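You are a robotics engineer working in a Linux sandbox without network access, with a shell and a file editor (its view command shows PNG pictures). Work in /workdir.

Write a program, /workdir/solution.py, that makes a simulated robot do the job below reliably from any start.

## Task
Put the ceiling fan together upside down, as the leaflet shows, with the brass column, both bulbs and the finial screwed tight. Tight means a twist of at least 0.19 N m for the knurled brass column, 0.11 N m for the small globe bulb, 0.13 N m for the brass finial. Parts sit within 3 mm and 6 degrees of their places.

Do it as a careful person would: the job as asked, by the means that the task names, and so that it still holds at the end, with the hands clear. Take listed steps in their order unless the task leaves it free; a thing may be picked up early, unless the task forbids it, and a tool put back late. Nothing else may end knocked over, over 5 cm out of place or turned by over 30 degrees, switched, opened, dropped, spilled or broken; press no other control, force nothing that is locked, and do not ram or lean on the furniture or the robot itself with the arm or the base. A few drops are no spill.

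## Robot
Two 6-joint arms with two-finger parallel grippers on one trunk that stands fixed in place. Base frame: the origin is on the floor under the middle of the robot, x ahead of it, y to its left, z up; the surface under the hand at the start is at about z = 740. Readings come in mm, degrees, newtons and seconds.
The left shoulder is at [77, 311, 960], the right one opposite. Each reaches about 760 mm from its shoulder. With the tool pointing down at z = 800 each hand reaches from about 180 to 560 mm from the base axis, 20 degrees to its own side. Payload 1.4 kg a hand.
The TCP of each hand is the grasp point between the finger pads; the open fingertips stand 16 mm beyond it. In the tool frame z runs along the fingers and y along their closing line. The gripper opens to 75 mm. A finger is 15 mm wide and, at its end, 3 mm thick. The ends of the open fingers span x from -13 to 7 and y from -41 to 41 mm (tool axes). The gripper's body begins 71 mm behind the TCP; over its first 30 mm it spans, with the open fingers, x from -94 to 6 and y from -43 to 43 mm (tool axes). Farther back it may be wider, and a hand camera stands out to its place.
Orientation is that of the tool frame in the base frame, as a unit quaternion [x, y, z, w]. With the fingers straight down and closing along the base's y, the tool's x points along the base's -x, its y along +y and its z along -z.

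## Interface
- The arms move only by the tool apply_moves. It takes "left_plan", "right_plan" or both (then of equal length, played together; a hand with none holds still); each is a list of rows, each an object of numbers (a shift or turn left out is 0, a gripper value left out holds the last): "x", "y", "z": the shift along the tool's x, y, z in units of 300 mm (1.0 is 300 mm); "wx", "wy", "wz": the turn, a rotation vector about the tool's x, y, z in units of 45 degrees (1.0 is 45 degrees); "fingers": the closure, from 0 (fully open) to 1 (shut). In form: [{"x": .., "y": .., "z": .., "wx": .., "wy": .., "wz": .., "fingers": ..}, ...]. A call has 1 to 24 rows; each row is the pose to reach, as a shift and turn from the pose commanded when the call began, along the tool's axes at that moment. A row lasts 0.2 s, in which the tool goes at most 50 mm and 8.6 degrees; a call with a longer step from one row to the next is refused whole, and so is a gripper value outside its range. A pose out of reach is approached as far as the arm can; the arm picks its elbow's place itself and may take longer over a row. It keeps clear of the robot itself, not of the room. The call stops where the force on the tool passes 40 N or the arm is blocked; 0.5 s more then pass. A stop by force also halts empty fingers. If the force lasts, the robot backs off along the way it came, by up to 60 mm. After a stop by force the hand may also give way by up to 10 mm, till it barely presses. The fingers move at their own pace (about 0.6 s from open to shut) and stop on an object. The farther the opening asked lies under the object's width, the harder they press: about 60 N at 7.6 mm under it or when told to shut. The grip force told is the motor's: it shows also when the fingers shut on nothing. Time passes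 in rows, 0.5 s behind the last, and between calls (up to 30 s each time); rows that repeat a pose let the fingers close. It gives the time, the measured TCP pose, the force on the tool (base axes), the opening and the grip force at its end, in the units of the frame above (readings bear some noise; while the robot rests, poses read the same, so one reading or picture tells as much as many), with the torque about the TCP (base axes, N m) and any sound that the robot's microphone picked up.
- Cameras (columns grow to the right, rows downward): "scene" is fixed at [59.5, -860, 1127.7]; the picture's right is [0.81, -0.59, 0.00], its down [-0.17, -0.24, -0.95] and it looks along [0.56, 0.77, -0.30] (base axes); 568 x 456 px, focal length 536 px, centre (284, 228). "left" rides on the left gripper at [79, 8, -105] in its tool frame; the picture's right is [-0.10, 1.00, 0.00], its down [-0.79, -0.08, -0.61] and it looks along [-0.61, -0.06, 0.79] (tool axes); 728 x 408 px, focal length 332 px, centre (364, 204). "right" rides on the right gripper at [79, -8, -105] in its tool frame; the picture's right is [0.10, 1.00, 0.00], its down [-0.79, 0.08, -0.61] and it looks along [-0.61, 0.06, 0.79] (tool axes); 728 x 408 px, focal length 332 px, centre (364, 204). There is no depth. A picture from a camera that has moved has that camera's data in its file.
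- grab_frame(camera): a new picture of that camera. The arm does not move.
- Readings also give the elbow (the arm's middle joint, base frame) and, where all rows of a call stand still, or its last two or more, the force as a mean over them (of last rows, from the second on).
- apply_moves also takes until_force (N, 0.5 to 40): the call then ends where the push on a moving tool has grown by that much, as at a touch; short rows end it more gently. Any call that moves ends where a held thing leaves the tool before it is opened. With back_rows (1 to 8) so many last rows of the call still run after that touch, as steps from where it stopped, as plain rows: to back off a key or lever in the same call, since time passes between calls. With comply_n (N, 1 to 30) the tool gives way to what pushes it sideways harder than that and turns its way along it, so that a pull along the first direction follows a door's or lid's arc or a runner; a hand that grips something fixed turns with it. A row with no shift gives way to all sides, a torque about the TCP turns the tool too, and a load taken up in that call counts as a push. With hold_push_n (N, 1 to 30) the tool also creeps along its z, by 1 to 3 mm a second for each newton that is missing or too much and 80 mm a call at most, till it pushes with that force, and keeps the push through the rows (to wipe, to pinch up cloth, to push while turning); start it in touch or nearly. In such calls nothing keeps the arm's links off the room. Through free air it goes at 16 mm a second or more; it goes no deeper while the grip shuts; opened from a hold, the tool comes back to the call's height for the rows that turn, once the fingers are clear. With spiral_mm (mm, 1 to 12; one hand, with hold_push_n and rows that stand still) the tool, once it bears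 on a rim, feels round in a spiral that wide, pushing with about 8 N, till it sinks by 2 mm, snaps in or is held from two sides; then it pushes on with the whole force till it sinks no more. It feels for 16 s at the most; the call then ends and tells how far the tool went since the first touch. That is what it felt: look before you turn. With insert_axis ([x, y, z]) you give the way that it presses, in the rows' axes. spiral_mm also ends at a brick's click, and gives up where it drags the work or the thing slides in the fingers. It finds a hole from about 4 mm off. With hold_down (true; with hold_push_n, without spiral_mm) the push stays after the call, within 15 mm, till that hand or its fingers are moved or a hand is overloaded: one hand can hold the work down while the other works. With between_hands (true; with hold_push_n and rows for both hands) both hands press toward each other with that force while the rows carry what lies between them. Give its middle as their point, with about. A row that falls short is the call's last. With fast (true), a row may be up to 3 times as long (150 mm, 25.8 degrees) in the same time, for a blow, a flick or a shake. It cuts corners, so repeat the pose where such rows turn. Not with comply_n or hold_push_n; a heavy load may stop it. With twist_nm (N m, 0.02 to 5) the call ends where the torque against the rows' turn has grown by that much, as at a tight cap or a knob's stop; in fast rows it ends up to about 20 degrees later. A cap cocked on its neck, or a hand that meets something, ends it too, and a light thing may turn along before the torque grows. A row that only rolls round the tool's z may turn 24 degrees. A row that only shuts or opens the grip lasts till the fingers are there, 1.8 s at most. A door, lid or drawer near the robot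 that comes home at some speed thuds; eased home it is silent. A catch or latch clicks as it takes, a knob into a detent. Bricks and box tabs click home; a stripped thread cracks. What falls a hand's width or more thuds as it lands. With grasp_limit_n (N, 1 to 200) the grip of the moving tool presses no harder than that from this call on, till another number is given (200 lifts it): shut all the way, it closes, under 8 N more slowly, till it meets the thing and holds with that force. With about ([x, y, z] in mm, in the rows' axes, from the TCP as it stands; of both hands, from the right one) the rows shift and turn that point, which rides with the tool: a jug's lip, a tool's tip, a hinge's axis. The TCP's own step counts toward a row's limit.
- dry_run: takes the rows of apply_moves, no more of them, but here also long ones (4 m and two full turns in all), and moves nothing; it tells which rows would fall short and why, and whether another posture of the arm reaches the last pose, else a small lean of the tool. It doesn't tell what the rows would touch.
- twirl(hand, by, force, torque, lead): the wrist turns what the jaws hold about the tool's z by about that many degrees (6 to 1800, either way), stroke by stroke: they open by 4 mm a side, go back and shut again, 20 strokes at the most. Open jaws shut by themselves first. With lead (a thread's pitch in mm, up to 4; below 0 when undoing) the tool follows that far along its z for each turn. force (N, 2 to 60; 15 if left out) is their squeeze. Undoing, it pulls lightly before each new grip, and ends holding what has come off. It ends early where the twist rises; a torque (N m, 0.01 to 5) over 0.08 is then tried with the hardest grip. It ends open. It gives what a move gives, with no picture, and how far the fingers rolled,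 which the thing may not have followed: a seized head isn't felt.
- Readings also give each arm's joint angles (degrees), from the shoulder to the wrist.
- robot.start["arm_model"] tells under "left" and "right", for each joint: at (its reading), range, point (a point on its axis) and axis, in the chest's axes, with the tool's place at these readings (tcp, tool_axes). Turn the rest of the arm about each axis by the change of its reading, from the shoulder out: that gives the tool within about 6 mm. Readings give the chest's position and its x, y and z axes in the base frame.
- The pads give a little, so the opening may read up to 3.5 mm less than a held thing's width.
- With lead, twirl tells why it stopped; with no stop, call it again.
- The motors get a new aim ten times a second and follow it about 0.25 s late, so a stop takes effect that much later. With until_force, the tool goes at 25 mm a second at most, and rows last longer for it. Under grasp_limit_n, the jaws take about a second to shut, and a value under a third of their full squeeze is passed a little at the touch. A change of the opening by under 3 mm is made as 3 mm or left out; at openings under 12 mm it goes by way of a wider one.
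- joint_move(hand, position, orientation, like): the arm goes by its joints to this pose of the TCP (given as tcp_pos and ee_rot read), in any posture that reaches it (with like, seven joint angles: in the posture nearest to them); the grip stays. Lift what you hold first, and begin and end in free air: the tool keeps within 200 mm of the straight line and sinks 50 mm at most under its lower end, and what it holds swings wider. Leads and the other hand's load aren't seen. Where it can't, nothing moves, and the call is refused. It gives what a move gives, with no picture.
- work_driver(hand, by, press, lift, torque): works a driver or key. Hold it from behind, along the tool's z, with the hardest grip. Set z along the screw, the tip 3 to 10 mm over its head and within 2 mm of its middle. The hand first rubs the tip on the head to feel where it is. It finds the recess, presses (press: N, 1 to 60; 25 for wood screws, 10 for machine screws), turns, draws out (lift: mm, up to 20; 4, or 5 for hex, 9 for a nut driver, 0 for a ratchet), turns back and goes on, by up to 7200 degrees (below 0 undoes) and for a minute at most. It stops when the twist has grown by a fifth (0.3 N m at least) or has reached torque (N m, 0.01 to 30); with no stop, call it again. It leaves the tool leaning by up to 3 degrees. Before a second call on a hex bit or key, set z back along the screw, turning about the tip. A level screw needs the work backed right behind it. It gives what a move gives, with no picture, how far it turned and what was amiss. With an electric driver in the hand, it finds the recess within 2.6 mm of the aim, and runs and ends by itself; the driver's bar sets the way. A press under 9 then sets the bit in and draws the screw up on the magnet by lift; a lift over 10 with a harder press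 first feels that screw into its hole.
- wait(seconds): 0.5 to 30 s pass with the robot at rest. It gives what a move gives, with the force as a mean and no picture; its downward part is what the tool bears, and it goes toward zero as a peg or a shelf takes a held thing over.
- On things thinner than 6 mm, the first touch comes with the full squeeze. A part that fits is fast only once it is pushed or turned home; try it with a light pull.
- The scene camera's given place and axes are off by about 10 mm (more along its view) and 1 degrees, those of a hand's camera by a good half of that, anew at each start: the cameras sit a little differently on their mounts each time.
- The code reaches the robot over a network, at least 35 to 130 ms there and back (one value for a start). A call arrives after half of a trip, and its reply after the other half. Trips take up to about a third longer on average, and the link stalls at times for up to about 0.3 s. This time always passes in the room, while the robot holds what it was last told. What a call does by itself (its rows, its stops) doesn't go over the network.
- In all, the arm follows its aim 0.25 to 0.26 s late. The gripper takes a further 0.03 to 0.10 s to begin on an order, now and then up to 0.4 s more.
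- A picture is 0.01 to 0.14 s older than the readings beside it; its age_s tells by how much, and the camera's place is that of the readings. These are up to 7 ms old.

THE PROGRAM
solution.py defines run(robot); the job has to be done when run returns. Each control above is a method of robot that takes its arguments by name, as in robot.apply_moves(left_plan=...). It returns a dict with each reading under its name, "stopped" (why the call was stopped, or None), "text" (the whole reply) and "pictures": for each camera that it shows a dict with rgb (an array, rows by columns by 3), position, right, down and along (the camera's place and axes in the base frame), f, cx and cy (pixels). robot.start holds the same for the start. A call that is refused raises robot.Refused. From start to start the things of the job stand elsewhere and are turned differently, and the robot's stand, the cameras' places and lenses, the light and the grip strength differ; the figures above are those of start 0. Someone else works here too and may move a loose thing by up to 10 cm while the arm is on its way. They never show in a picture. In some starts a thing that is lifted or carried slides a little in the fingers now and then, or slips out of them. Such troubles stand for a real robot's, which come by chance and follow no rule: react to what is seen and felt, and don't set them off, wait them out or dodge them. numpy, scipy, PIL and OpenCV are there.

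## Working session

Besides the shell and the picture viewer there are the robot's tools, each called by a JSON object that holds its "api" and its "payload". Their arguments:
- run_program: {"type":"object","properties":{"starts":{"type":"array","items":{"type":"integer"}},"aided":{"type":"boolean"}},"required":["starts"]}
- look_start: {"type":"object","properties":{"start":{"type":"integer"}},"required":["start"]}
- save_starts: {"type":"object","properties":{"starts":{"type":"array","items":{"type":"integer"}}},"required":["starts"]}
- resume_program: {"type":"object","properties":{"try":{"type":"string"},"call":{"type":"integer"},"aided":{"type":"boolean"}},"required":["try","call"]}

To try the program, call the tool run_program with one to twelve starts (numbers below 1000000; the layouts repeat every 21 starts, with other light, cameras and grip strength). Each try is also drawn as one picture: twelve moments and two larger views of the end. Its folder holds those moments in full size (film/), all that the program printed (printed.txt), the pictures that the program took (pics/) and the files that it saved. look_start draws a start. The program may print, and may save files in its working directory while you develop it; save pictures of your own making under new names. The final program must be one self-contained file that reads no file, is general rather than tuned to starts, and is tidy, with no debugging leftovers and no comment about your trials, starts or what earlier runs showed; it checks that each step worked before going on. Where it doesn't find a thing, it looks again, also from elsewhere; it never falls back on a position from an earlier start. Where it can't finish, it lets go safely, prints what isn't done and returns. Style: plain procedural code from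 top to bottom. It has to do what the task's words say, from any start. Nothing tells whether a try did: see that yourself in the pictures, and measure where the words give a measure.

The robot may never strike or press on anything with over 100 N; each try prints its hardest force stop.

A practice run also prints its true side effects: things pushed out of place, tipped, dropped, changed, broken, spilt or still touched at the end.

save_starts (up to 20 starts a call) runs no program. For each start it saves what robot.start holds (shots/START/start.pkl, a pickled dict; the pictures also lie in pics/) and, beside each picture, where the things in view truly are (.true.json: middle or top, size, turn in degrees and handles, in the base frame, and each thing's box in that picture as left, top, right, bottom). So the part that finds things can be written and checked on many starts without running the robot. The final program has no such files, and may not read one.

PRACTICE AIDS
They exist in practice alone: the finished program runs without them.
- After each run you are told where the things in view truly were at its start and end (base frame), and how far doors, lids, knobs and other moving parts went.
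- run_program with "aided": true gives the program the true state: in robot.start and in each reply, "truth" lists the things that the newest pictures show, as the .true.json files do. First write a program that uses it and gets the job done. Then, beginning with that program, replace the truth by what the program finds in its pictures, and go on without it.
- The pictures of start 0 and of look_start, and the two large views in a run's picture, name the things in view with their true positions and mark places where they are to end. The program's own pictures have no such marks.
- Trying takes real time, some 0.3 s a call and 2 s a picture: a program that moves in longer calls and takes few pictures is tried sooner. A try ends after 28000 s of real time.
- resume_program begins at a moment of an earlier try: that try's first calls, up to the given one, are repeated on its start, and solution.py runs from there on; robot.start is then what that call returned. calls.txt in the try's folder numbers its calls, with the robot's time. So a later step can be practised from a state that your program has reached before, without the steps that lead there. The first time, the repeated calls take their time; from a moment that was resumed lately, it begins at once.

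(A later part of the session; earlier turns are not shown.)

View /workdir/v/m.png

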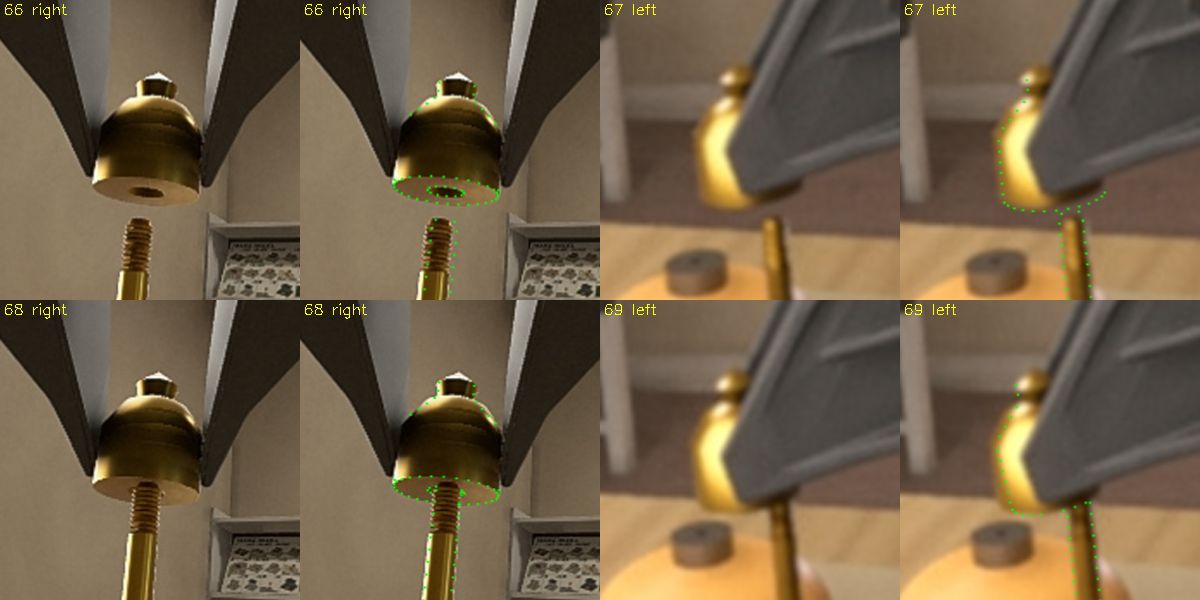

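```bash
cd /workdir; ls; wc -l src/*.py dev/*.py
```

```text
dev
old
pics
runs
shots
solution.py
src
start0
v
    96 src/a_geom.py
   158 src/b_shapes.py
   125 src/c_parts.py
   154 src/d_edges.py
    45 src/e_kin.py
   216 src/f_track.py
   139 src/g_room.py
   134 src/h_move.py
   100 src/i_find.py
   257 src/j_plan.py
   127 src/k_look.py
   262 src/l_hand.py
    69 src/m_screw.py
   154 src/z_run.py
    23 dev/aims.py
    63 dev/arm0.py
    54 dev/ba.py
    12 dev/d1.py
    18 dev/d2.py
    13 dev/d3.py
   112 dev/exp1.py
    63 dev/exp2.py
    55 dev/fake.py
    30 dev/fing.py
    45 dev/fing2.py
    42 dev/fing3.py
     5 dev/head.py
     8 dev/hold.py
    89 dev/hooks.py
    47 dev/kin.py
    78 dev/lib.py
    34 dev/models0.py
    20 dev/mont.py
    25 dev/rp.py
    19 dev/show.py
    14 dev/sub.py
    16 dev/sw.py
    16 dev/t1.py
    26 dev/t2.py
    30 dev/t3.py
    40 dev/t4.py
    29 dev/t5.py
    15 dev/t6.py
    20 dev/t7.py
    25 dev/t8.py
    12 dev/t9.py
    12 dev/tw.py
     8 dev/u1.py
    28 dev/u2.py
     8 dev/u3.py
    18 dev/u4.py
     6 dev/u5.py
     8 dev/u6.py
    25 dev/util.py
    10 dev/variants.py
    10 dev/w1.py
    30 dev/w2.py
    12 dev/w3.py
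    10 dev/x1.py
    35 dev/x2.py
     9 dev/x3.py
    20 dev/x4.py
    20 dev/x5.py
    18 dev/x6.py
    56 dev/y1.py
    25 dev/y2.py
    15 dev/y3.py
     8 dev/z1.py
    11 dev/zoom.py
  3536 total
```

```bash
cd /workdir; cat src/a_geom.py src/c_parts.py src/f_track.py
```

```text
from functools import lru_cache
from types import SimpleNamespace

import cv2
import numpy as np
from scipy.linalg import block_diag
from scipy.sparse.csgraph import dijkstra
from scipy.spatial import ConvexHull
from scipy.spatial.transform import Rotation

X, Y, Z = np.eye(3)
job = SimpleNamespace()     # all that is known of the robot and the parts


class Failed(Exception):
    """A step that did not work."""


# ---------------------------------------------------------------- geometry
# Poses are 4 x 4 matrices, or stacks of them; lengths are in mm and angles in degrees.

def length(v):
    return np.linalg.norm(v, axis=-1)


def unit(v):
    v = np.asarray(v, float)
    return v / np.maximum(length(v), 1e-9)[..., None]


def shift(x, y=None, z=None):
    vector = np.asarray(x if y is None else (x, y, z), float)
    pose = np.tile(np.eye(4), vector.shape[:-1] + (1, 1))
    pose[..., :3, 3] = vector
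    return pose


def turn(vector, about=None):
    """The rotation by a rotation vector, about the origin or a given point."""
    vector = np.asarray(vector, float)
    pose = shift(0 * vector)
    matrices = Rotation.from_rotvec(np.radians(vector.reshape(-1, 3))).as_matrix()
    pose[..., :3, :3] = matrices.reshape(vector.shape + (3,))
    return pose if about is None else shift(about) @ pose @ shift(-np.asarray(about))


def spin(axis, angles, about=None):
    return turn(np.multiply.outer(angles, axis), about)


def turn_of(pose):
    return np.degrees(Rotation.from_matrix(pose[..., :3, :3]).as_rotvec())


def nudge(six, about=(0, 0, 0)):
    """A turn about a point and a shift, as one pose."""
    return shift(six[..., :3]) @ turn(six[..., 3:], about)


def six_of(pose):
    return np.concatenate([pose[..., :3, 3], turn_of(pose)], -1)


def inv(pose):
    return np.linalg.inv(pose)


def rotate(pose, vectors):
    return np.asarray(vectors, float) @ pose[..., :3, :3].swapaxes(-1, -2)


def apply(pose, points):
    turned = rotate(pose, points)
    return turned + (pose[..., :3, 3] if np.ndim(points) == 1 else pose[..., None, :3, 3])


def heading(v):
    return np.degrees(np.arctan2(v[..., 1], v[..., 0]))


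def toward(angle):
    angle = np.radians(angle)
    return np.stack([np.cos(angle), np.sin(angle), 0 * angle], -1)


def wrap(angle, period=360.0):
    return (angle + period / 2) % period - period / 2


def angle_between(a, b):
    return np.degrees(np.arccos(np.clip((unit(a) * unit(b)).sum(-1), -1, 1)))


def tool_pose(point, yaw, pitch):
    """Fingers down at pitch 0, and level toward yaw at pitch 90."""
    return shift(point) @ spin(Z, yaw) @ spin(Y, 180 - np.asarray(pitch))


# ---------------------------------------------------------------- the parts and the hands
# A round part has its origin at the middle of its lower end, as it sits in the fan.

TABLE, FELT = 740.0, 749.0
SOCKET_AT, SOCKET_TOP, COLLAR_TOP, SPINDLE_TOP, STUD_TOP = 52.0, 85.5, 100.6, 160.0, 172.0
LAMP_AT, LAMP_TOP = 47.1, 24.9
DOWEL = np.array([-190.0, 45, 0])


def motor_shape():
    socket = join(block(-13.7, 13.7, 12.7, 61.9, SOCKET_TOP, tone=-1), outline(rectangle(-9.2, 9.2, 7.8, SOCKET_TOP)))
    return join(bulk(lathe([(66.5, 0), (86.2, 20), (86.2, 43), (70.1, 61.9)])),
                circle(86.2, 29, (1, 0), step=6), circle(86.2, 36.7, (1, 0), step=6),
                circle(70.1, 61.9, step=5), cylinder(20, 61.9, COLLAR_TOP),
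                *[moved(socket, spin(Z, angle) @ shift(SOCKET_AT * X)) for angle in (45, 135, 225, 315)],
                block(-5.87, 5.87, 5.87, COLLAR_TOP, 157.6, tone=-1),
                lathe([(4.4, SPINDLE_TOP), (4.4, STUD_TOP)], sharp=(1,)))


def paddle_shape():
    """Its origin is where the peg leaves the bar, which runs along x."""
    root = 10.7 * toward(np.array([180, 210, 240, 270])) + [63.3, -23.7, 0]
    tip = 34.6 * toward(np.array([270, 292, 315, 338, 360])) + [222.5, -10, 0]
    half = np.vstack([root, tip])
    rim = np.vstack([half, half[::-1] * [1, -1, 1]])
    blade = moved(prism(rim - 3.8 * Z, rim, step=5, sides=False), shift(-0.85 * Z) @ spin(X, 11.6))
    bar = prism(rectangle(-9.6, 126.6, 8.6, 0), rectangle(-9.2, 126.2, 8.2, 12.3))
    return join(bar, block(-8, 8, 6.5, -20, 0), blade)


def pan_shape():
    lamp = join(cylinder(10.2, 3, LAMP_TOP, tone=-1), circle(7.4, LAMP_TOP))
    return join(bulk(cylinder(83.3, 0, 3)), circle(83.3, 11.2, (1, 0), (0, 1), step=5), circle(83.3, 0, (1, 0), step=5),
                block(-16, 16, 16, 3, 25.9), outline(rectangle(-6.1, 6.1, 6.1, 25.9)),
                moved(lamp, shift(LAMP_AT * Y)), moved(lamp, shift(-LAMP_AT * Y)))


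def bulb_shape():
    globe = 16 * toward(np.arange(-30, 91, 10))[:, :2] + [0, 38.6]
    body = join(lathe([(5.3, 1), (5.3, 11)], sharp=(0,)), bulk(lathe([(5.3, 11), (6.9, 18.3)])),
                lathe([(6.9, 18.3), globe[0]]), bulk(lathe(globe)))
    return dict(body, balls=[(38.6 * Z, 16)])


def board_shape():
    """The felt board, with the stands and blocks on it; its origin is at the middle of its top."""
    stand = block(-13.9, 13.9, 12.5, 0, 24.4)
    rest = join(block(-14.8, 14.8, 14.8, 0, 15.8), circle(6.6, 15.8))
    return join(block(-245, 245, 520, -9, 0, step=12, solid=False),
                *[moved(stand, shift(-200.3, y, 0)) for y in (-450, -325, 325, 450)],
                moved(rest, shift(-40, -170, 0)), moved(rest, shift(0, -235, 0)),
                moved(bulk(cylinder(4, 0, 8)), shift(DOWEL)))


SHAPES = dict(
    board=board_shape(), motor=motor_shape(), paddle=paddle_shape(), pan=pan_shape(), bulb=bulb_shape(),
    cover=join(lathe([(67.9, 0), (67.9, 2.8), (28.4, 10.8)], step=4), circle(67.9, 2.8, step=5),
               cylinder(27, 10.8, 33.8), circle(9.5, 33.8)),
    column=join(lathe([(12.05, 0), (12.05, 54.3), (10.5, 56)], sharp=(0, 2)), lathe([(2.74, 56), (2.74, 99.5), (1.5, 100.9)])),
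    shade=join(lathe([(77.8, 0), (77.9, 25), (77.3, 45), (70.8, 63), (57.2, 78), (31.1, 87), (18.8, 89.9)],
                     sharp=(0,), step=5), cylinder(18.85, 89.9, 104.1), circle(3.15, 104.1)),
    washer=join(cylinder(17, 0, 8.8, tone=-1), circle(4.1, 8.8)),
    finial=join(lathe([(11.8, 0), (11.8, 14.8), (4.5, 22.6)], sharp=(0,)), circle(4.15, 0, (0, -1)),
                lathe([(4.3, 23.5), (4.3, 28)])))
MIDDLES = dict(board=0 * Z, motor=85 * Z, paddle=80 * X, pan=15 * Z, bulb=36 * Z, cover=20 * Z, column=35 * Z,
               shade=85 * Z, washer=4.4 * Z, finial=9 * Z)
WEIGHTS = dict(paddle=0.9, cover=1.4, pan=1.6, column=0.9, bulb=0.2, shade=1.4, washer=0.1, finial=0.4)


def kind_of(name):
    return name.split()[0]


def mirror(hand):
    return np.array([1, 1 if hand == "left" else -1, 1])


def nominal_mount(hand):
    """The pose of the hand's camera in the tool's frame."""
    side = mirror(hand)[1]
    mount = shift(79, 8 * side, -105)
    axes = np.c_[[-0.1 * side, 1, 0], [-0.79, -0.08 * side, -0.61], [-0.61, -0.06 * side, 0.79]]
    mount[:3, :3] = Rotation.from_matrix(axes).as_matrix()
    return mount


def finger_outline(hand, opening):
    """The lines of the open fingers as the hand's own camera sees them, each with the finger on one side."""
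    runs = [(1, [(4.8, 2, 15.9), (4.8, 6.9, -11.1), (5, 21.8, -47.1), (3.4, 23.8, -51), (2.7, 24.2, -65)]),
            (1, [(-46.1, 1, -28.1), (-8.4, -1, 13.7), (5, -0.4, 16.9)]),
            (1, [(5.7, -31.6, -63.3), (5.5, -9.5, -63.2)]),
            (-1, [(-62, -25.8, -61.4), (5.4, -25.5, -61.4), (5.6, -25.4, -53.5), (5.3, -8, -11.2), (5, -3.5, 15.4),
                  (4.3, -1.2, 17.5), (-8.2, -0.6, 14.8), (-56, -3.3, -39.2)]),
            (0, [(-1.7, -17.9, -69.8), (-1.7, 1.9, -69.8)])]
    edges = []
    for side, corners in runs:
        corners = (np.array(corners) + Y * side * opening / 2) * mirror(hand)
        for a, b in zip(corners, corners[1:]):
            sight = unit(nominal_mount(hand)[:3, 3] - a)
            out = unit(np.cross(sight, b - a)) * mirror(hand)[1]
            edges.append(edge_points(a, b, unit(out + sight), unit(out - sight), 2.5, -1))
    return dict(edges=np.vstack(edges), rounds=[], solids=[])


@lru_cache(maxsize=None)
def gripper_shape(opening):
    """The fingers and the gripper's body, in the tool's frame."""
    sections = np.array([[(x, y, z) for x in (back, 5.5) for y in (0, thick)] for z, back, thick in
                         [(16, -9, 2.5), (-11, -31, 7), (-35, -53, 17), (-50, -80, 24), (-62, -94, 25.5)]])
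    pieces = [np.vstack(pair) + Y * opening / 2 for pair in (sections[:2], sections[1:4], sections[3:])]
    body = block(-94, 6, 45, -101, -62)
    return dict(bulk(body), solids=pieces + [piece * [1, -1, 1] for piece in pieces] + body["solids"])


def wrist_shape(hand):
    """The gripper's motor and the camera on its rod, in the tool's frame."""
    return bulk(join(moved(cylinder(32, -200, -101), shift(-44 * X)), block(-15, 85, 10, -140, -115),
                     moved(block(-12, 12, 12, -24, -1.5), nominal_mount(hand))))


WRISTS = {hand: wrist_shape(hand) for hand in ("left", "right")}
ARM_SHAPES = {1: bulk(block(-35, 35, 45, 0, 300)), 3: bulk(block(-80, 35, 38, -30, 105)),
              2: bulk(prism(rectangle(-95, 35, 45, -35), rectangle(-95, -25, 42, 280)))}


# ---------------------------------------------------------------- keeping track
# One Kalman filter holds the errors of both arms, of the cameras' mounts and of every part's pose.
# Each frame rides on a parent: the world, a hand or another part. Its error is a nudge about its
# middle along the parent's axes. An arm's errors are, per joint, an offset, a flex under load
# and a play that changes as it moves, and then a shift of its shoulder.

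ARM_MEAN = np.r_[np.zeros(6), [0, 0.02, 0.04, 0.5, 1.2, 0.3], np.zeros(9)]
PLAY = np.array([0.06, 0.06, 0.08, 0.15, 0.15, 0.15])
ARM_SPREAD = np.r_[[0.5, 0.6, 0.6, 3, 1.5, 2], [0.01, 0.04, 0.08, 0.3, 0.7, 0.5], PLAY, [8, 6, 6]]


def reserve(name, spread):
    """Gives a name its share of the filter, with errors that are independent of all others."""
    if name not in job.slots:
        job.slots[name] = slice(len(job.cov), len(job.cov) + len(spread))
        job.cov = np.pad(job.cov, (0, len(spread)))
    slot = job.slots[name]
    job.cov[slot] = job.cov[:, slot] = 0
    job.cov[slot, slot] = np.diag(np.square(spread))


def attach(name, parent, pose, spread):
    """Says where a frame is on its parent, and how far off that may be."""
    job.frames[name] = (parent, pose)
    reserve(name, spread)


def loosen(name, spread):
    """Allows for a frame having moved by about so much."""
    slot = job.slots[name]
    job.cov[slot, slot] += np.diag(np.square(spread))


def middle_of(name):
    return MIDDLES.get(kind_of(name), 0 * Z)


def parts():
    return [name for name in job.frames if kind_of(name) in SHAPES]


def riders(parent):
    return [name for name in parts() if job.frames[name][0] == parent]


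def load_torques(hand, poses):
    """The joint torques from the weight of what the hand holds."""
    torques = 0 * poses[..., :6, 0, 0]
    for name in riders(hand):
        point = apply(poses[..., 6, :, :] @ job.frames[name][1], middle_of(name))
        torques = torques + joint_torques(poses, point, -WEIGHTS[kind_of(name)] * Z)
    return torques


def weight_torques(hand, angles):
    """The joint torques from the weight of the arm and its load."""
    poses = link_poses(hand, angles)
    return (load_torques(hand, poses) + joint_torques(poses, apply(poses[..., 6, :, :], [-35, 0, -120]), -9 * Z)
            + joint_torques(poses, poses[..., 3, :3, 3], -12 * Z) * [1, 1, 1, 0, 0, 0])


def angle_errors(hand, angles):
    offsets, flex, play = job.errors[hand][:18].reshape(3, 6)
    return offsets + flex * weight_torques(hand, angles) + play


def true_links(hand, angles):
    """Where the links truly are when the joints read these angles."""
    return shift(job.errors[hand][18:]) @ link_poses(hand, angles + angle_errors(hand, angles))


def angles_for(hand, tool):
    """What the joints have to read for the tool to be truly at this pose."""
    angles = joint_angles(hand, shift(-job.errors[hand][18:]) @ tool)
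    return angles - angle_errors(hand, angles - job.errors[hand][:6])


def twist_map(pose):
    """Turns a small nudge along a pose's axes and about its origin into one in the base frame."""
    axes = pose[:3, :3]
    return np.block([[axes, np.radians(np.cross(pose[:3, 3], axes.T)).T], [0 * axes, axes]])


def pose_of_frame(name):
    if name in HANDS:
        return true_links(name, job.angles[name])[6]
    return np.eye(4) if name == "world" else pose_of_frame(job.frames[name][0]) @ job.frames[name][1]


def rates_of(name):
    """How a frame moves with each error in the filter."""
    if name == "world":
        return np.zeros((6, len(job.cov)))
    if name in HANDS:
        poses, rates = true_links(name, job.angles[name]), rates_of("world")
        twists = np.c_[np.radians(np.cross(poses[:6, :3, 3], joint_axes(poses))), joint_axes(poses)].T
        rates[:, job.slots[name]] = np.c_[twists, twists * weight_torques(name, job.angles[name]), twists, np.eye(6, 3)]
        return rates
    parent, pose = job.frames[name]
    rates = rates_of(parent)
    rates[:, job.slots[name]] = twist_map(pose_of_frame(parent) @ shift(apply(pose, middle_of(name))))
    return rates


def correct(errors):
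    for hand in HANDS:
        job.errors[hand] = job.errors[hand] + errors[job.slots[hand]]
    for name, (parent, pose) in job.frames.items():
        job.frames[name] = (parent, nudge(errors[job.slots[name]], apply(pose, middle_of(name))) @ pose)


def take_readings(reply):
    """Notes a reply's readings. The finely read TCP sharpens the rounded angles."""
    job.reply = reply
    for hand in HANDS:
        read = np.delete(reply[hand + "_joint angles"], 2) - [0, 0, 0, 0, 90, 0]
        angles = read * ([-1, 1, 1, 1, -1, -1] if hand == "left" else 1)
        poses = link_poses(hand, angles)
        rates = np.radians(np.cross(joint_axes(poses), poses[6, :3, 3] - poses[:6, :3, 3]))
        angles += rates @ np.linalg.solve(rates.T @ rates + np.eye(3), reply[hand + "_tcp_pos"] - poses[6, :3, 3])
        kept = np.exp(-max(0, np.abs(angles - job.angles.get(hand, angles)).max() - 0.2) / 12)
        play = job.slots[hand].start + np.arange(12, 18)
        job.errors[hand][12:18] *= kept
        job.cov[play] *= kept
        job.cov[:, play] *= kept
        job.cov[play, play] += (1 - kept ** 2) * PLAY ** 2
        job.angles[hand] = angles


def opening_of(hand):
    return int(round(job.reply[hand + "_opening"]))


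def bodies_of(hand, opening=None):
    """The shapes that move with an arm, each with the number of its link and its pose on that link."""
    gripper = gripper_shape(opening_of(hand) if opening is None else int(opening))
    return ([(shape, link, np.eye(4)) for link, shape in [*ARM_SHAPES.items(), (6, WRISTS[hand]), (6, gripper)]]
            + [(SHAPES[kind_of(name)], 6, job.frames[name][1]) for name in riders(hand)])


def arm_shapes(hand):
    links = true_links(hand, job.angles[hand])
    return [(shape, links[link] @ pose) for shape, link, pose in bodies_of(hand)[:5]]


def blinds_for(camera, name):
    """What may hide a part from a camera, in the base frame."""
    blinds = [(SHAPES[kind_of(other)], pose_of_frame(other), -0.4) for other in parts() if other != name]
    for hand in HANDS:
        blinds += [(*arm_shapes(hand)[4], 1.0)] if hand == camera else [(*body, 2.0) for body in arm_shapes(hand)]
    return blinds


def view_of(camera, name):
    """A part's shape, its pose and its blinds, in the camera's frame. A hand's name means its fingers."""
    back = inv(pose_of_frame(camera + " camera"))
    if name in HANDS:
        return finger_outline(name, opening_of(name)), back @ pose_of_frame(name), []
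    blinds = [(shape, back @ pose, margin) for shape, pose, margin in blinds_for(camera, name)]
    return SHAPES[kind_of(name)], back @ pose_of_frame(name), blinds


def fit(picture, camera, name):
    """Fits a part to the picture within what is known of its place, and learns nothing yet."""
    shape, pose, blinds = view_of(camera, name)
    middle = apply(pose, middle_of(name))
    rates = inv(twist_map(pose_of_frame(camera + " camera") @ shift(middle)))
    rates = rates @ (rates_of(name) - rates_of(camera + " camera"))
    ray, far = unit(middle), length(middle)
    prior = rates @ job.cov @ rates.T + np.diag([(0.0006 * far) ** 2] * 3 + [0.25 ** 2] * 3)
    prior[:3, :3] += np.outer(ray, ray) * (0.005 * far) ** 2
    six, posterior, amount, share = align(picture, shape, pose, middle, prior, blinds)
    return SimpleNamespace(six=six, gain=job.cov @ rates.T @ inv(prior), narrowed=prior - posterior, amount=amount,
                           share=share, evidence=amount * (share - 0.3) - six @ inv(prior) @ six / 8)


def sight(picture, camera, name, enough=0.4):
    """Looks for a part about where it should be, and learns from it if it is there."""
    for attempt in range(2):
        seen = fit(picture, camera, name)
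        if seen.share < enough:
            break
        correct(seen.gain @ seen.six)
        if attempt or max(length(seen.six[:3]) / 8, length(seen.six[3:]) / 4) < 1:
            job.cov = job.cov - seen.gain @ seen.narrowed @ seen.gain.T
            job.cov = (job.cov + job.cov.T) / 2
            break
    return seen


def try_places(picture, camera, name, places, favour=0.0):
    """Attaches a part at that (parent, pose, spread) which fits the picture best, and returns the fit.

    The first place is favoured by a share of its lines.
    """
    fits = []
    for place in places:
        attach(name, *place)
        fits.append(fit(picture, camera, name))
    best = int(np.argmax([seen.evidence + favour * seen.amount * (seen is fits[0]) for seen in fits]))
    attach(name, *places[best])
    return fits[best]


def begin_tracking(start):
    job.slots, job.frames, job.angles, job.cov = {}, {}, {}, np.zeros((0, 0))
    job.errors = {hand: ARM_MEAN.copy() for hand in HANDS}
    for hand in HANDS:
        reserve(hand, ARM_SPREAD)
        attach(hand + " camera", hand, nominal_mount(hand), [5, 4, 6, 0.45, 0.45, 0.45])
    attach("board", "world", shift(560, -25, FELT), [45, 45, 0.2, 0.1, 0.1, 2])
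    take_readings(start)
    for hand in HANDS:
        sight(prepare(start["pictures"][hand]), hand, hand)
```

```bash
cd /workdir; cat src/g_room.py src/h_move.py src/i_find.py
```

```text
# ---------------------------------------------------------------- room to move
# Scenes are lists of (shape, pose) that an arm has to keep clear of.

PEDESTAL = bulk(block(-200, 160, 500, 600, 870))
FELT_BODY = bulk(block(-245, 245, 520, -30, 0))
TABLE_BODY = bulk(block(-400, 600, 900, -40, TABLE - FELT))
WALL = bulk(block(-600, 600, 100, -9, 150))


def other_hand(hand):
    return HANDS[hand == "left"]


def ground():
    return [(FELT_BODY, pose_of_frame("board")), (TABLE_BODY, pose_of_frame("board"))]


def body_of(name, pose=None):
    return SHAPES[kind_of(name)], pose_of_frame(name) if pose is None else pose


def scene_of(without=(), arm=None):
    """The standing parts, what may lie beyond the board's sides and back, and an arm with its load."""
    scene = [body_of(name) for name in parts()
             if name not in without and (job.frames[name][0] not in HANDS or job.frames[name][0] == arm)]
    walls = pose_of_frame("board") @ np.array([shift(780 * Y), shift(-780 * Y), shift(420 * X) @ spin(Z, 90)])
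    return scene + [(PEDESTAL, np.eye(4))] + [(WALL, pose) for pose in walls] + (arm_shapes(arm) if arm else [])


def skin_of(shape):
    if "skin" not in shape:
        shape["skin"] = skin(shape, 30 if any(shape is link for link in ARM_SHAPES.values()) else 9)
    return shape["skin"]


def gaps(points, scene, reach):
    """For each row of points, its least distance to the scene, up to reach."""
    least = np.full(len(points), float(reach))
    rows, points = np.repeat(np.arange(len(points)), points.shape[1]), points.reshape(-1, 3)
    order = np.argsort(points[:, 2])
    rows, points = rows[order], points[order]
    for shape, pose in scene:
        corners = apply(pose, np.vstack(shape["solids"]))
        low, high = corners.min(0) - reach, corners.max(0) + reach
        below = points[:np.searchsorted(points[:, 2], high[2])]
        near = np.flatnonzero(((below > low) & (below < high)).all(1))
        local = apply(inv(pose), points[near])
        for planes, middle, radius in hulls(shape) if len(near) else []:
            close = np.flatnonzero(length(local - middle) < radius + reach)
            np.minimum.at(least, rows[near[close]], (local[close] @ planes[:, :3].T + planes[:, 3]).max(1))
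    return least


def points_of(bodies, links):
    return np.concatenate([apply(links[:, link] @ pose, skin_of(shape)) for shape, link, pose in bodies], 1)


def clearance(hand, angles, scene, reach=30):
    """The room that the arm and its load have in each of these postures."""
    points = points_of(bodies_of(hand)[1:], true_links(hand, np.reshape(angles, (-1, 6))))
    return gaps(points.astype(np.float32), scene + ground(), reach).reshape(np.shape(angles)[:-1])


def comfort(hand, stages, scene, close, opening):
    """How well the empty hand can pass through stages of poses, from 0 (not at all) to 1.

    The fingertips have to keep well off the scene, but may come near the ground and the close bodies.
    """
    close = close + ground()
    angles = angles_for(hand, np.asarray(stages))
    ease = ((leeway(angles).min(0) - 1) / 12).clip(0, 1)
    least = np.ones(len(ease))
    for postures in angles:
        able = np.flatnonzero(ease * least)
        if len(able):
            links = true_links(hand, postures[able])
            points = points_of(bodies_of(hand, opening)[1:5], links).astype(np.float32)
            tips = length(points[0] - links[0, 6, :3, 3]) < opening / 2 + 18
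            rooms = [(gaps(points[:, tips], close, 3) - 0.3) / 2, (gaps(points[:, tips], scene, 8) - 1) / 7,
                     (gaps(points[:, ~tips], scene + close, 12) - 2) / 10]
            least[able] = np.minimum(least[able], np.clip(rooms, 0, 1).prod(0))
    return ease * least


def leeway(angles):
    """How far a posture is from the joints' limits."""
    return np.minimum(angles - LOWEST, HIGHEST - angles).min(-1)


def between(a, b, step):
    """Postures from a to b, without a, at most step degrees apart."""
    count = int(np.abs(b - a).max() / step) + 1
    return a + (b - a) * np.arange(1, count + 1)[:, None] / count


def straight(a, b, step=4.0):
    """Poses on the straight way from a to b, without a."""
    way, swing = b[:3, 3] - a[:3, 3], turn_of(b @ inv(a))
    count = int(max(length(way), 2 * length(swing)) / step) + 1
    part = np.arange(1, count + 1)[:, None] / count
    return shift(way * part) @ turn(swing * part, a[:3, 3]) @ a


def route(hand, goal):
    """A path of postures to the goal that keeps clear of everything, by a lazily checked road map."""
    scene, ends = scene_of(arm=other_hand(hand)), np.array([job.angles[hand], goal])
    room = clearance(hand, ends, scene)
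    tools = true_links(hand, ends)[:, 6]
    lifted = angles_for(hand, shift(np.outer([25, 50, 90, 150], Z))[:, None] @ tools)
    lifted = np.vstack([*lifted, *(ends - np.outer([6, 15, 30], np.eye(6)[1])[:, None])])
    dice = np.random.default_rng(0)
    around = ends[0] + dice.random((160, 1)) * (ends[1] - ends[0]) + dice.normal(size=(160, 6)) * 18 - [0, 18, 0, 0, 0, 0]
    nodes, checked = ends, {}
    for more, wanted in ((ends[:0], 20), (lifted, 20), (around[:40], 20), (around[40:], 20), (ends[:0], 6)):
        more = more[leeway(more) > -5].clip(LOWEST, HIGHEST)
        nodes = np.vstack([nodes, more[clearance(hand, more, scene) > 15] if len(more) else more])
        costs = 10 + length((nodes[:, None] - nodes) * [1.5, 1.5, 1.2, 0.7, 0.7, 0.5])
        for _ in range(40):
            for a, b in [pair for pair, least in checked.items() if least < wanted]:
                costs[a, b] = costs[b, a] = np.inf
            before = dijkstra(costs, indices=1, return_predecessors=True)[1]
            if before[0] < 0:
                break
            stops = [0]
            while stops[-1] != 1:
                stops.append(before[stops[-1]])
            for pair in zip(stops, stops[1:]):
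                if pair not in checked:
                    path = between(*nodes[list(pair)], 2.5)
                    away = length(true_links(hand, path)[:, None, 6, :3, 3] - tools[:, :3, 3])
                    rooms = clearance(hand, path, scene, reach=20)
                    checked[pair] = np.where(rooms < (room - 2 + 0.15 * away).min(1), rooms, 20).min()
                if checked[pair] < wanted:
                    break
            else:
                return nodes[stops[1:]]
    raise Failed("no free way for the %s arm" % hand)


# ---------------------------------------------------------------- moving the soft arms
# A joint is a spring with friction, so its aim has to lead the wanted angle: by the friction
# in the direction of motion, by its speed, and by the torque that it is to give.

STIFFNESS = np.array([1.4, 1.4, 1.4, 0.175, 0.175, 0.175])      # N m per degree
FRICTION = np.array([0.5, 0.05, 0.3, 0.65, 0.62, 0.6])          # degrees
LOAD_FRICTION = np.array([0, 0.155, 0.13, 0.15, 0.15, 0])       # degrees per N m
SAG = np.array([0, -0.15, -0.2, 0.1, 0, 0])                     # degrees
LEAD = np.array([0.06, 0.06, 0.06, 0.18, 0.2, 0.2])             # seconds
ROW = 0.2                                                       # seconds


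def tool_of(hand):
    return pose_of_frame(hand)


def aim_at_rest(hand):
    """Makes the commanded pose known again, by commanding the one that the hand has."""
    pose = link_poses(hand, job.angles[hand])[6]
    job.aims[hand] = pose
    try:
        take_readings(job.robot.joint_move(hand=hand, position=pose[:3, 3].tolist(),
                                           orientation=Rotation.from_matrix(pose[:3, :3]).as_quat().tolist()))
    except job.robot.Refused:
        pass


def play(hand, aims, **options):
    """Sends joint aims as rows, adding rows where a step would be too long."""
    poses = [job.aims[hand]]
    for pose in link_poses(hand, np.clip(aims, LOWEST - [0, 0, 7, 0, 0, 0], HIGHEST))[:, 6]:
        step = six_of(inv(poses[-1]) @ pose)
        count = int(max(length(step[:3]) / 48, length(step[3:]) / 8.3)) + 1
        poses += [poses[-1] @ nudge(step * k / count) for k in range(1, count)] + [pose]
    for first in range(1, len(poses), 24):
        rows = six_of(inv(poses[first - 1]) @ np.array(poses[first:first + 24])) / [300, 300, 300, 45, 45, 45]
        plan = [dict(zip(("x", "y", "z", "wx", "wy", "wz"), row)) for row in rows.tolist()]
        take_readings(job.robot.apply_moves(**{hand + "_plan": plan}, **options))
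        job.aims[hand] = poses[first + len(plan) - 1]
        if job.reply["stopped"]:
            reason = job.reply["stopped"]
            aim_at_rest(hand)
            raise Failed("the %s arm was stopped: %s" % (hand, reason))


def drive(hand, angles, push=0 * Z, twist=0.0, free=True):
    """Takes the joints through one posture a row, pressing with a force and a twist about the vertical.

    It leaves them at rest. After a free move it learns how much more lead each joint needs hereabouts.
    """
    moves = np.diff(np.vstack([job.angles[hand], angles]), axis=0)
    sides, run = np.sign(moves.round(3)) * (np.abs(moves).sum(0) > 0.15), np.abs(moves[0])
    for k in range(1, len(sides)):
        sides[k] = np.where(sides[k], sides[k], sides[k - 1])
        run = np.abs(moves[k]) + run * (sides[k] == sides[k - 1])
    more = job.more_lead[hand] * np.exp(-np.abs(angles - job.angles[hand]) / 30)[:, None]
    poses = link_poses(hand, angles)
    torques = joint_torques(poses, poses[:, 6, :3, 3], push[..., None, :], twist * Z) - load_torques(hand, poses)
    resting = angles + torques / STIFFNESS + SAG + more.mean(1)
    friction = FRICTION + LOAD_FRICTION * np.abs(weight_torques(hand, angles)) + (more[:, 1] - more[:, 0]) / 2
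    moving = resting + friction * sides
    speeds = (moves + np.vstack([moves[1:], np.zeros(6)])) / 2 / ROW
    job.more_lead[hand] = more[-1]
    play(hand, np.vstack([moving + LEAD * speeds, moving[-1], moving[-1], resting[-1]]))
    if free:
        short = (angles[-1] - job.angles[hand]).clip(-0.7, 0.7) * (run > 0.55)
        more[-1, (sides[-1] > 0) * 1, range(6)] += short * [0.6, 0.7, 0.7, 0.4, 0.4, 0.5]
        job.more_lead[hand] = more[-1].clip(-1, 1)


def follow(hand, path, pace=1.0, **options):
    """Moves through a path of postures, easing in and out."""
    corners = np.vstack([job.angles[hand], path])
    path = np.vstack([corners[0]] + [between(a, b, 2.0) for a, b in zip(corners, corners[1:])])
    tools = link_poses(hand, path)[:, 6]
    steps = six_of(inv(tools[:-1]) @ tools[1:])
    rows = np.maximum.reduce([length(steps[:, :3]) / 34, length(steps[:, 3:]) / 6.5, np.abs(np.diff(path, axis=0)).max(1) / 8])
    gone = np.r_[0, np.cumsum(rows + 1e-6)] / pace
    count = int(gone[-1]) + 2
    speed = np.minimum(np.minimum(np.arange(count) + 0.7, np.arange(count)[::-1] + 0.5) / 2, 1)
    marks = np.cumsum(speed) / speed.sum() * gone[-1]
    drive(hand, np.array([np.interp(marks, gone, joint) for joint in path.T]).T, **options)


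def settle(hand, goal, joints=(0, 1, 2, 3, 4, 5)):
    """Backs these joints off and brings them to a nearby goal from above, the same way each time."""
    chosen = np.isin(range(6), joints)
    backs = np.outer([0.8, 1, 1, 0.55, 0.2, 0], [0.6, 0.8, 0.8, 1.2, 1.1, 1.1])
    drive(hand, np.where(chosen, goal - backs, job.angles[hand]))


def slide(hand, tool, pace=0.5, **options):
    """Moves the tool straight to a pose."""
    follow(hand, angles_for(hand, straight(tool_of(hand), tool)), pace, **options)


def travel(hand, angles):
    if np.abs(angles - job.angles[hand]).max() > 0.5:
        follow(hand, route(hand, angles), free=False)


def pause(seconds=0.5):
    take_readings(job.robot.wait(seconds=seconds))


def set_fingers(hand, opening, squeeze=200):
    take_readings(job.robot.apply_moves(**{hand + "_plan": [dict(fingers=1 - opening / 75)]}, grasp_limit_n=squeeze))


def picture_from(hand):
    return prepare(job.robot.grab_frame(camera=hand)["pictures"][hand])


def viewpoint(hand, target, score, scene, distances=(190, 250, 320, 400), pitches=(35, 50, 65, 80, 95), swept=()):
    """A posture from which the hand's camera has a free view of the target points, and that scores well."""
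    middle = target.mean(0)
    yaw, pitch, distance = (a.ravel() for a in np.meshgrid(
        heading(middle - SHOULDERS[hand]) + np.arange(-75, 76, 15), pitches, distances))
    tools = tool_pose(0 * Z, yaw, pitch)
    eyes = middle - rotate(tools, [-0.37, 0, 0.93]) * distance[:, None]
    tools[:, :3, 3] = eyes - rotate(tools, job.frames[hand + " camera"][1][:3, 3])
    angles = angles_for(hand, tools)
    scores = score(eyes) - np.abs(angles - job.angles[hand]).max(1) / 400
    order = np.flatnonzero(leeway(angles) > 4)
    best = (-np.inf, None)
    for k in order[np.argsort(-scores[order])][:60]:
        if scores[k] > best[0] and clearance(hand, angles[k], [*scene, *swept]) >= 25:
            behind = np.zeros(len(target), bool)
            for shape, pose in scene:
                behind |= hidden(apply(inv(pose), target), apply(inv(pose), eyes[k]), shape, -0.5)
            best = max(best, (scores[k] - 2 * behind.mean(), angles[k]), key=lambda pair: pair[0])
    return best[1]


# ---------------------------------------------------------------- finding the parts
# Tints are brightness, red over green and green over blue, as logarithms against the felt's. Each kind of part
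# has a spot with the tints that it may show there, and ways to rest, each with the headings to try.

TINTS = dict(felt=(0, 0, 0), shadow=(-0.5, 0.04, 0.03), white=(0.12, -0.07, -0.13), black=(-1.1, -0.06, -0.14),
             red=(-0.5, 0.16, -0.14), amber=(0.1, 0.17, 0.36), brass=(-0.55, 0.26, 1.0))
SPOTS = dict(motor=(130 * Z, "black"), pan=(3 * Z + 28 * X, "white"), cover=(10 * Z - 42 * X, "white"),
             shade=(50 * Z, "amber"), column=(28 * Z, "brass"), paddle=(170 * X, "red white"),
             washer=(6 * Z - 10 * X, "black"), bulb=(38.6 * Z, "white"), finial=(9 * Z, "brass"))
RESTS = dict(motor=[(np.eye(4), range(0, 90, 15))], pan=[(np.eye(4), range(0, 180, 20))],
             cover=[(np.eye(4), [0])], shade=[(np.eye(4), [0])], washer=[(np.eye(4), [0])],
             column=[(np.eye(4), [0]), (shift(12.05 * Z) @ spin(Y, 90) @ shift(-28 * Z), range(0, 360, 15))],
             bulb=[(shift(16 * Z) @ spin(Y, 74) @ shift(-38.6 * Z), range(0, 360, 20))],
             finial=[(np.eye(4), [0]), (shift(11.8 * Z) @ spin(Y, 90) @ shift(-9 * Z), range(0, 360, 20))],
             paddle=[(shift(5 * Z) @ spin(Y, 4) @ spin(X, -11) @ shift(-170 * X), range(0, 360, 5))])
STANDS = [shift(-200.3, y, 24.4) @ spin(Y, 3) for y in (-450, -325, 325, 450)]
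NAMES = ["motor", "shade", "pan", "cover", "column", "paddle 1", "paddle 2", "paddle 3", "paddle 4",
         "washer", "finial", "bulb 1", "bulb 2"]


def grid(half_x, half_y, step):
    x, y = np.meshgrid(np.arange(-half_x, half_x + 1, step), np.arange(-half_y, half_y + 1, step))
    return np.c_[x.ravel(), y.ravel(), np.zeros(x.size)]


def tints_at(picture, points, blinds):
    """The tints at these points in the camera's frame, and which of the points are in plain view."""
    pixels = project(picture, points)
    shown = inside(picture, pixels) & (points[:, 2] > 25)
    for shape, pose, margin in blinds:
        shown[shown] = ~hidden(apply(inv(pose), points[shown]), inv(pose)[:3, 3], shape, margin)
    columns, rows = np.round(pixels * shown[:, None]).astype(int).T
    return np.log(picture["rgb"][rows, columns] + 4) @ [[0.5, 1, 0], [0.5, -1, 1], [0, 0, -1]], shown


def resting_place(name, pose):
    """A part's place on the board. On the felt its height and tilt are known; over the edge or beside it, less so."""
    extent = np.abs(apply(pose, skin_of(SHAPES[kind_of(name)]))).max(0)
    if name == "motor":
        return "board", pose, [30, 30, 0.2, 0.1, 0.1, 8]
    if kind_of(name) == "paddle":
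        return "board", pose, [6, 6, 5, 6, 6, 4]
    if extent[0] > 241 or extent[1] > 516:
        return "board", shift(-4 * Z) @ pose, [6, 6, 4, 14, 14, 10]
    tilt = 0.2 if pose[2, 2] > 0.999 else 1.5
    return "board", pose, [6, 6, 0.3, tilt, tilt, 10]


def likely_poses(picture, camera, name):
    """Resting poses on the board at which the picture shows the tint and the lines of a part, the best first."""
    back = inv(pose_of_frame(camera + " camera"))
    board = back @ pose_of_frame("board")
    blinds = [(shape, back @ pose, margin + 3) for shape, pose, margin in blinds_for(camera, name)]
    tints, shown = tints_at(picture, apply(board, grid(230, 500, 20)), blinds)
    if shown.sum() < 10:
        return []
    palette = np.median(tints[shown], 0) + np.array(list(TINTS.values()))
    (spot, own), found = SPOTS[kind_of(name)], []
    for rest, headings in RESTS[kind_of(name)]:
        points = grid(252, 620, 4) - 24 * X + Z * apply(rest, spot)[2]
        seen, height = apply(board, points), inv(board)[2, 3]
        tints, shown = tints_at(picture, seen * height / max(height - points[0, 2], 1), blinds)
        nearest = np.array(list(TINTS))[length((tints[:, None] - palette) * [0.25, 1, 1]).argmin(1)]
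        points = points[shown & np.isin(nearest, own.split()) & (length(seen) < 650)]
        tiles = np.unique(points // 90, axis=0, return_inverse=True)[1].ravel()
        for tile in np.flatnonzero(np.bincount(tiles) > 2):
            for turned in spin(Z, list(headings)) @ rest:
                poses = shift(points[tiles == tile] - apply(turned, spot)) @ turned
                lines = visible_lines(picture, SHAPES[kind_of(name)], board @ poses[len(poses) // 2], [])
                if lines["weights"].sum() > 8:
                    some = {key: values[::1 + len(values) // 50] for key, values in lines.items()}
                    scores = (overlap(picture, some, board @ poses, 2.5) - 0.3) * np.sqrt(lines["weights"].sum())
                    found.append((scores.max(), poses[scores.argmax()]))
    return [pose for _, pose in sorted(found, key=lambda pair: -pair[0])[:10]]


def plain_amount(name):
    """How much of a part's lines has to be in view to tell whether it is there."""
    return 16 if WEIGHTS.get(kind_of(name), 20) < 0.5 else 40


def hunt(picture, camera, name):
    """Searches a picture for a part whose place is not known. A paddle is sought in its stand first."""
    if kind_of(name) == "paddle":
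        attach(name, "board", STANDS[int(name[-1]) - 1], [1.5, 1.5, 1, 2, 1.5, 2])
        seen = fit(picture, camera, name)
        if seen.share > 0.4 and seen.amount > 50:
            return sight(picture, camera, name)
        del job.frames[name]
        if seen.amount < 50:
            return seen
    places = [resting_place(name, pose) for pose in likely_poses(picture, camera, name)]
    if places:
        seen = try_places(picture, camera, name, places)
        if seen.share > 0.42 and seen.amount > plain_amount(name):
            return sight(picture, camera, name)
        del job.frames[name]
        return seen
```

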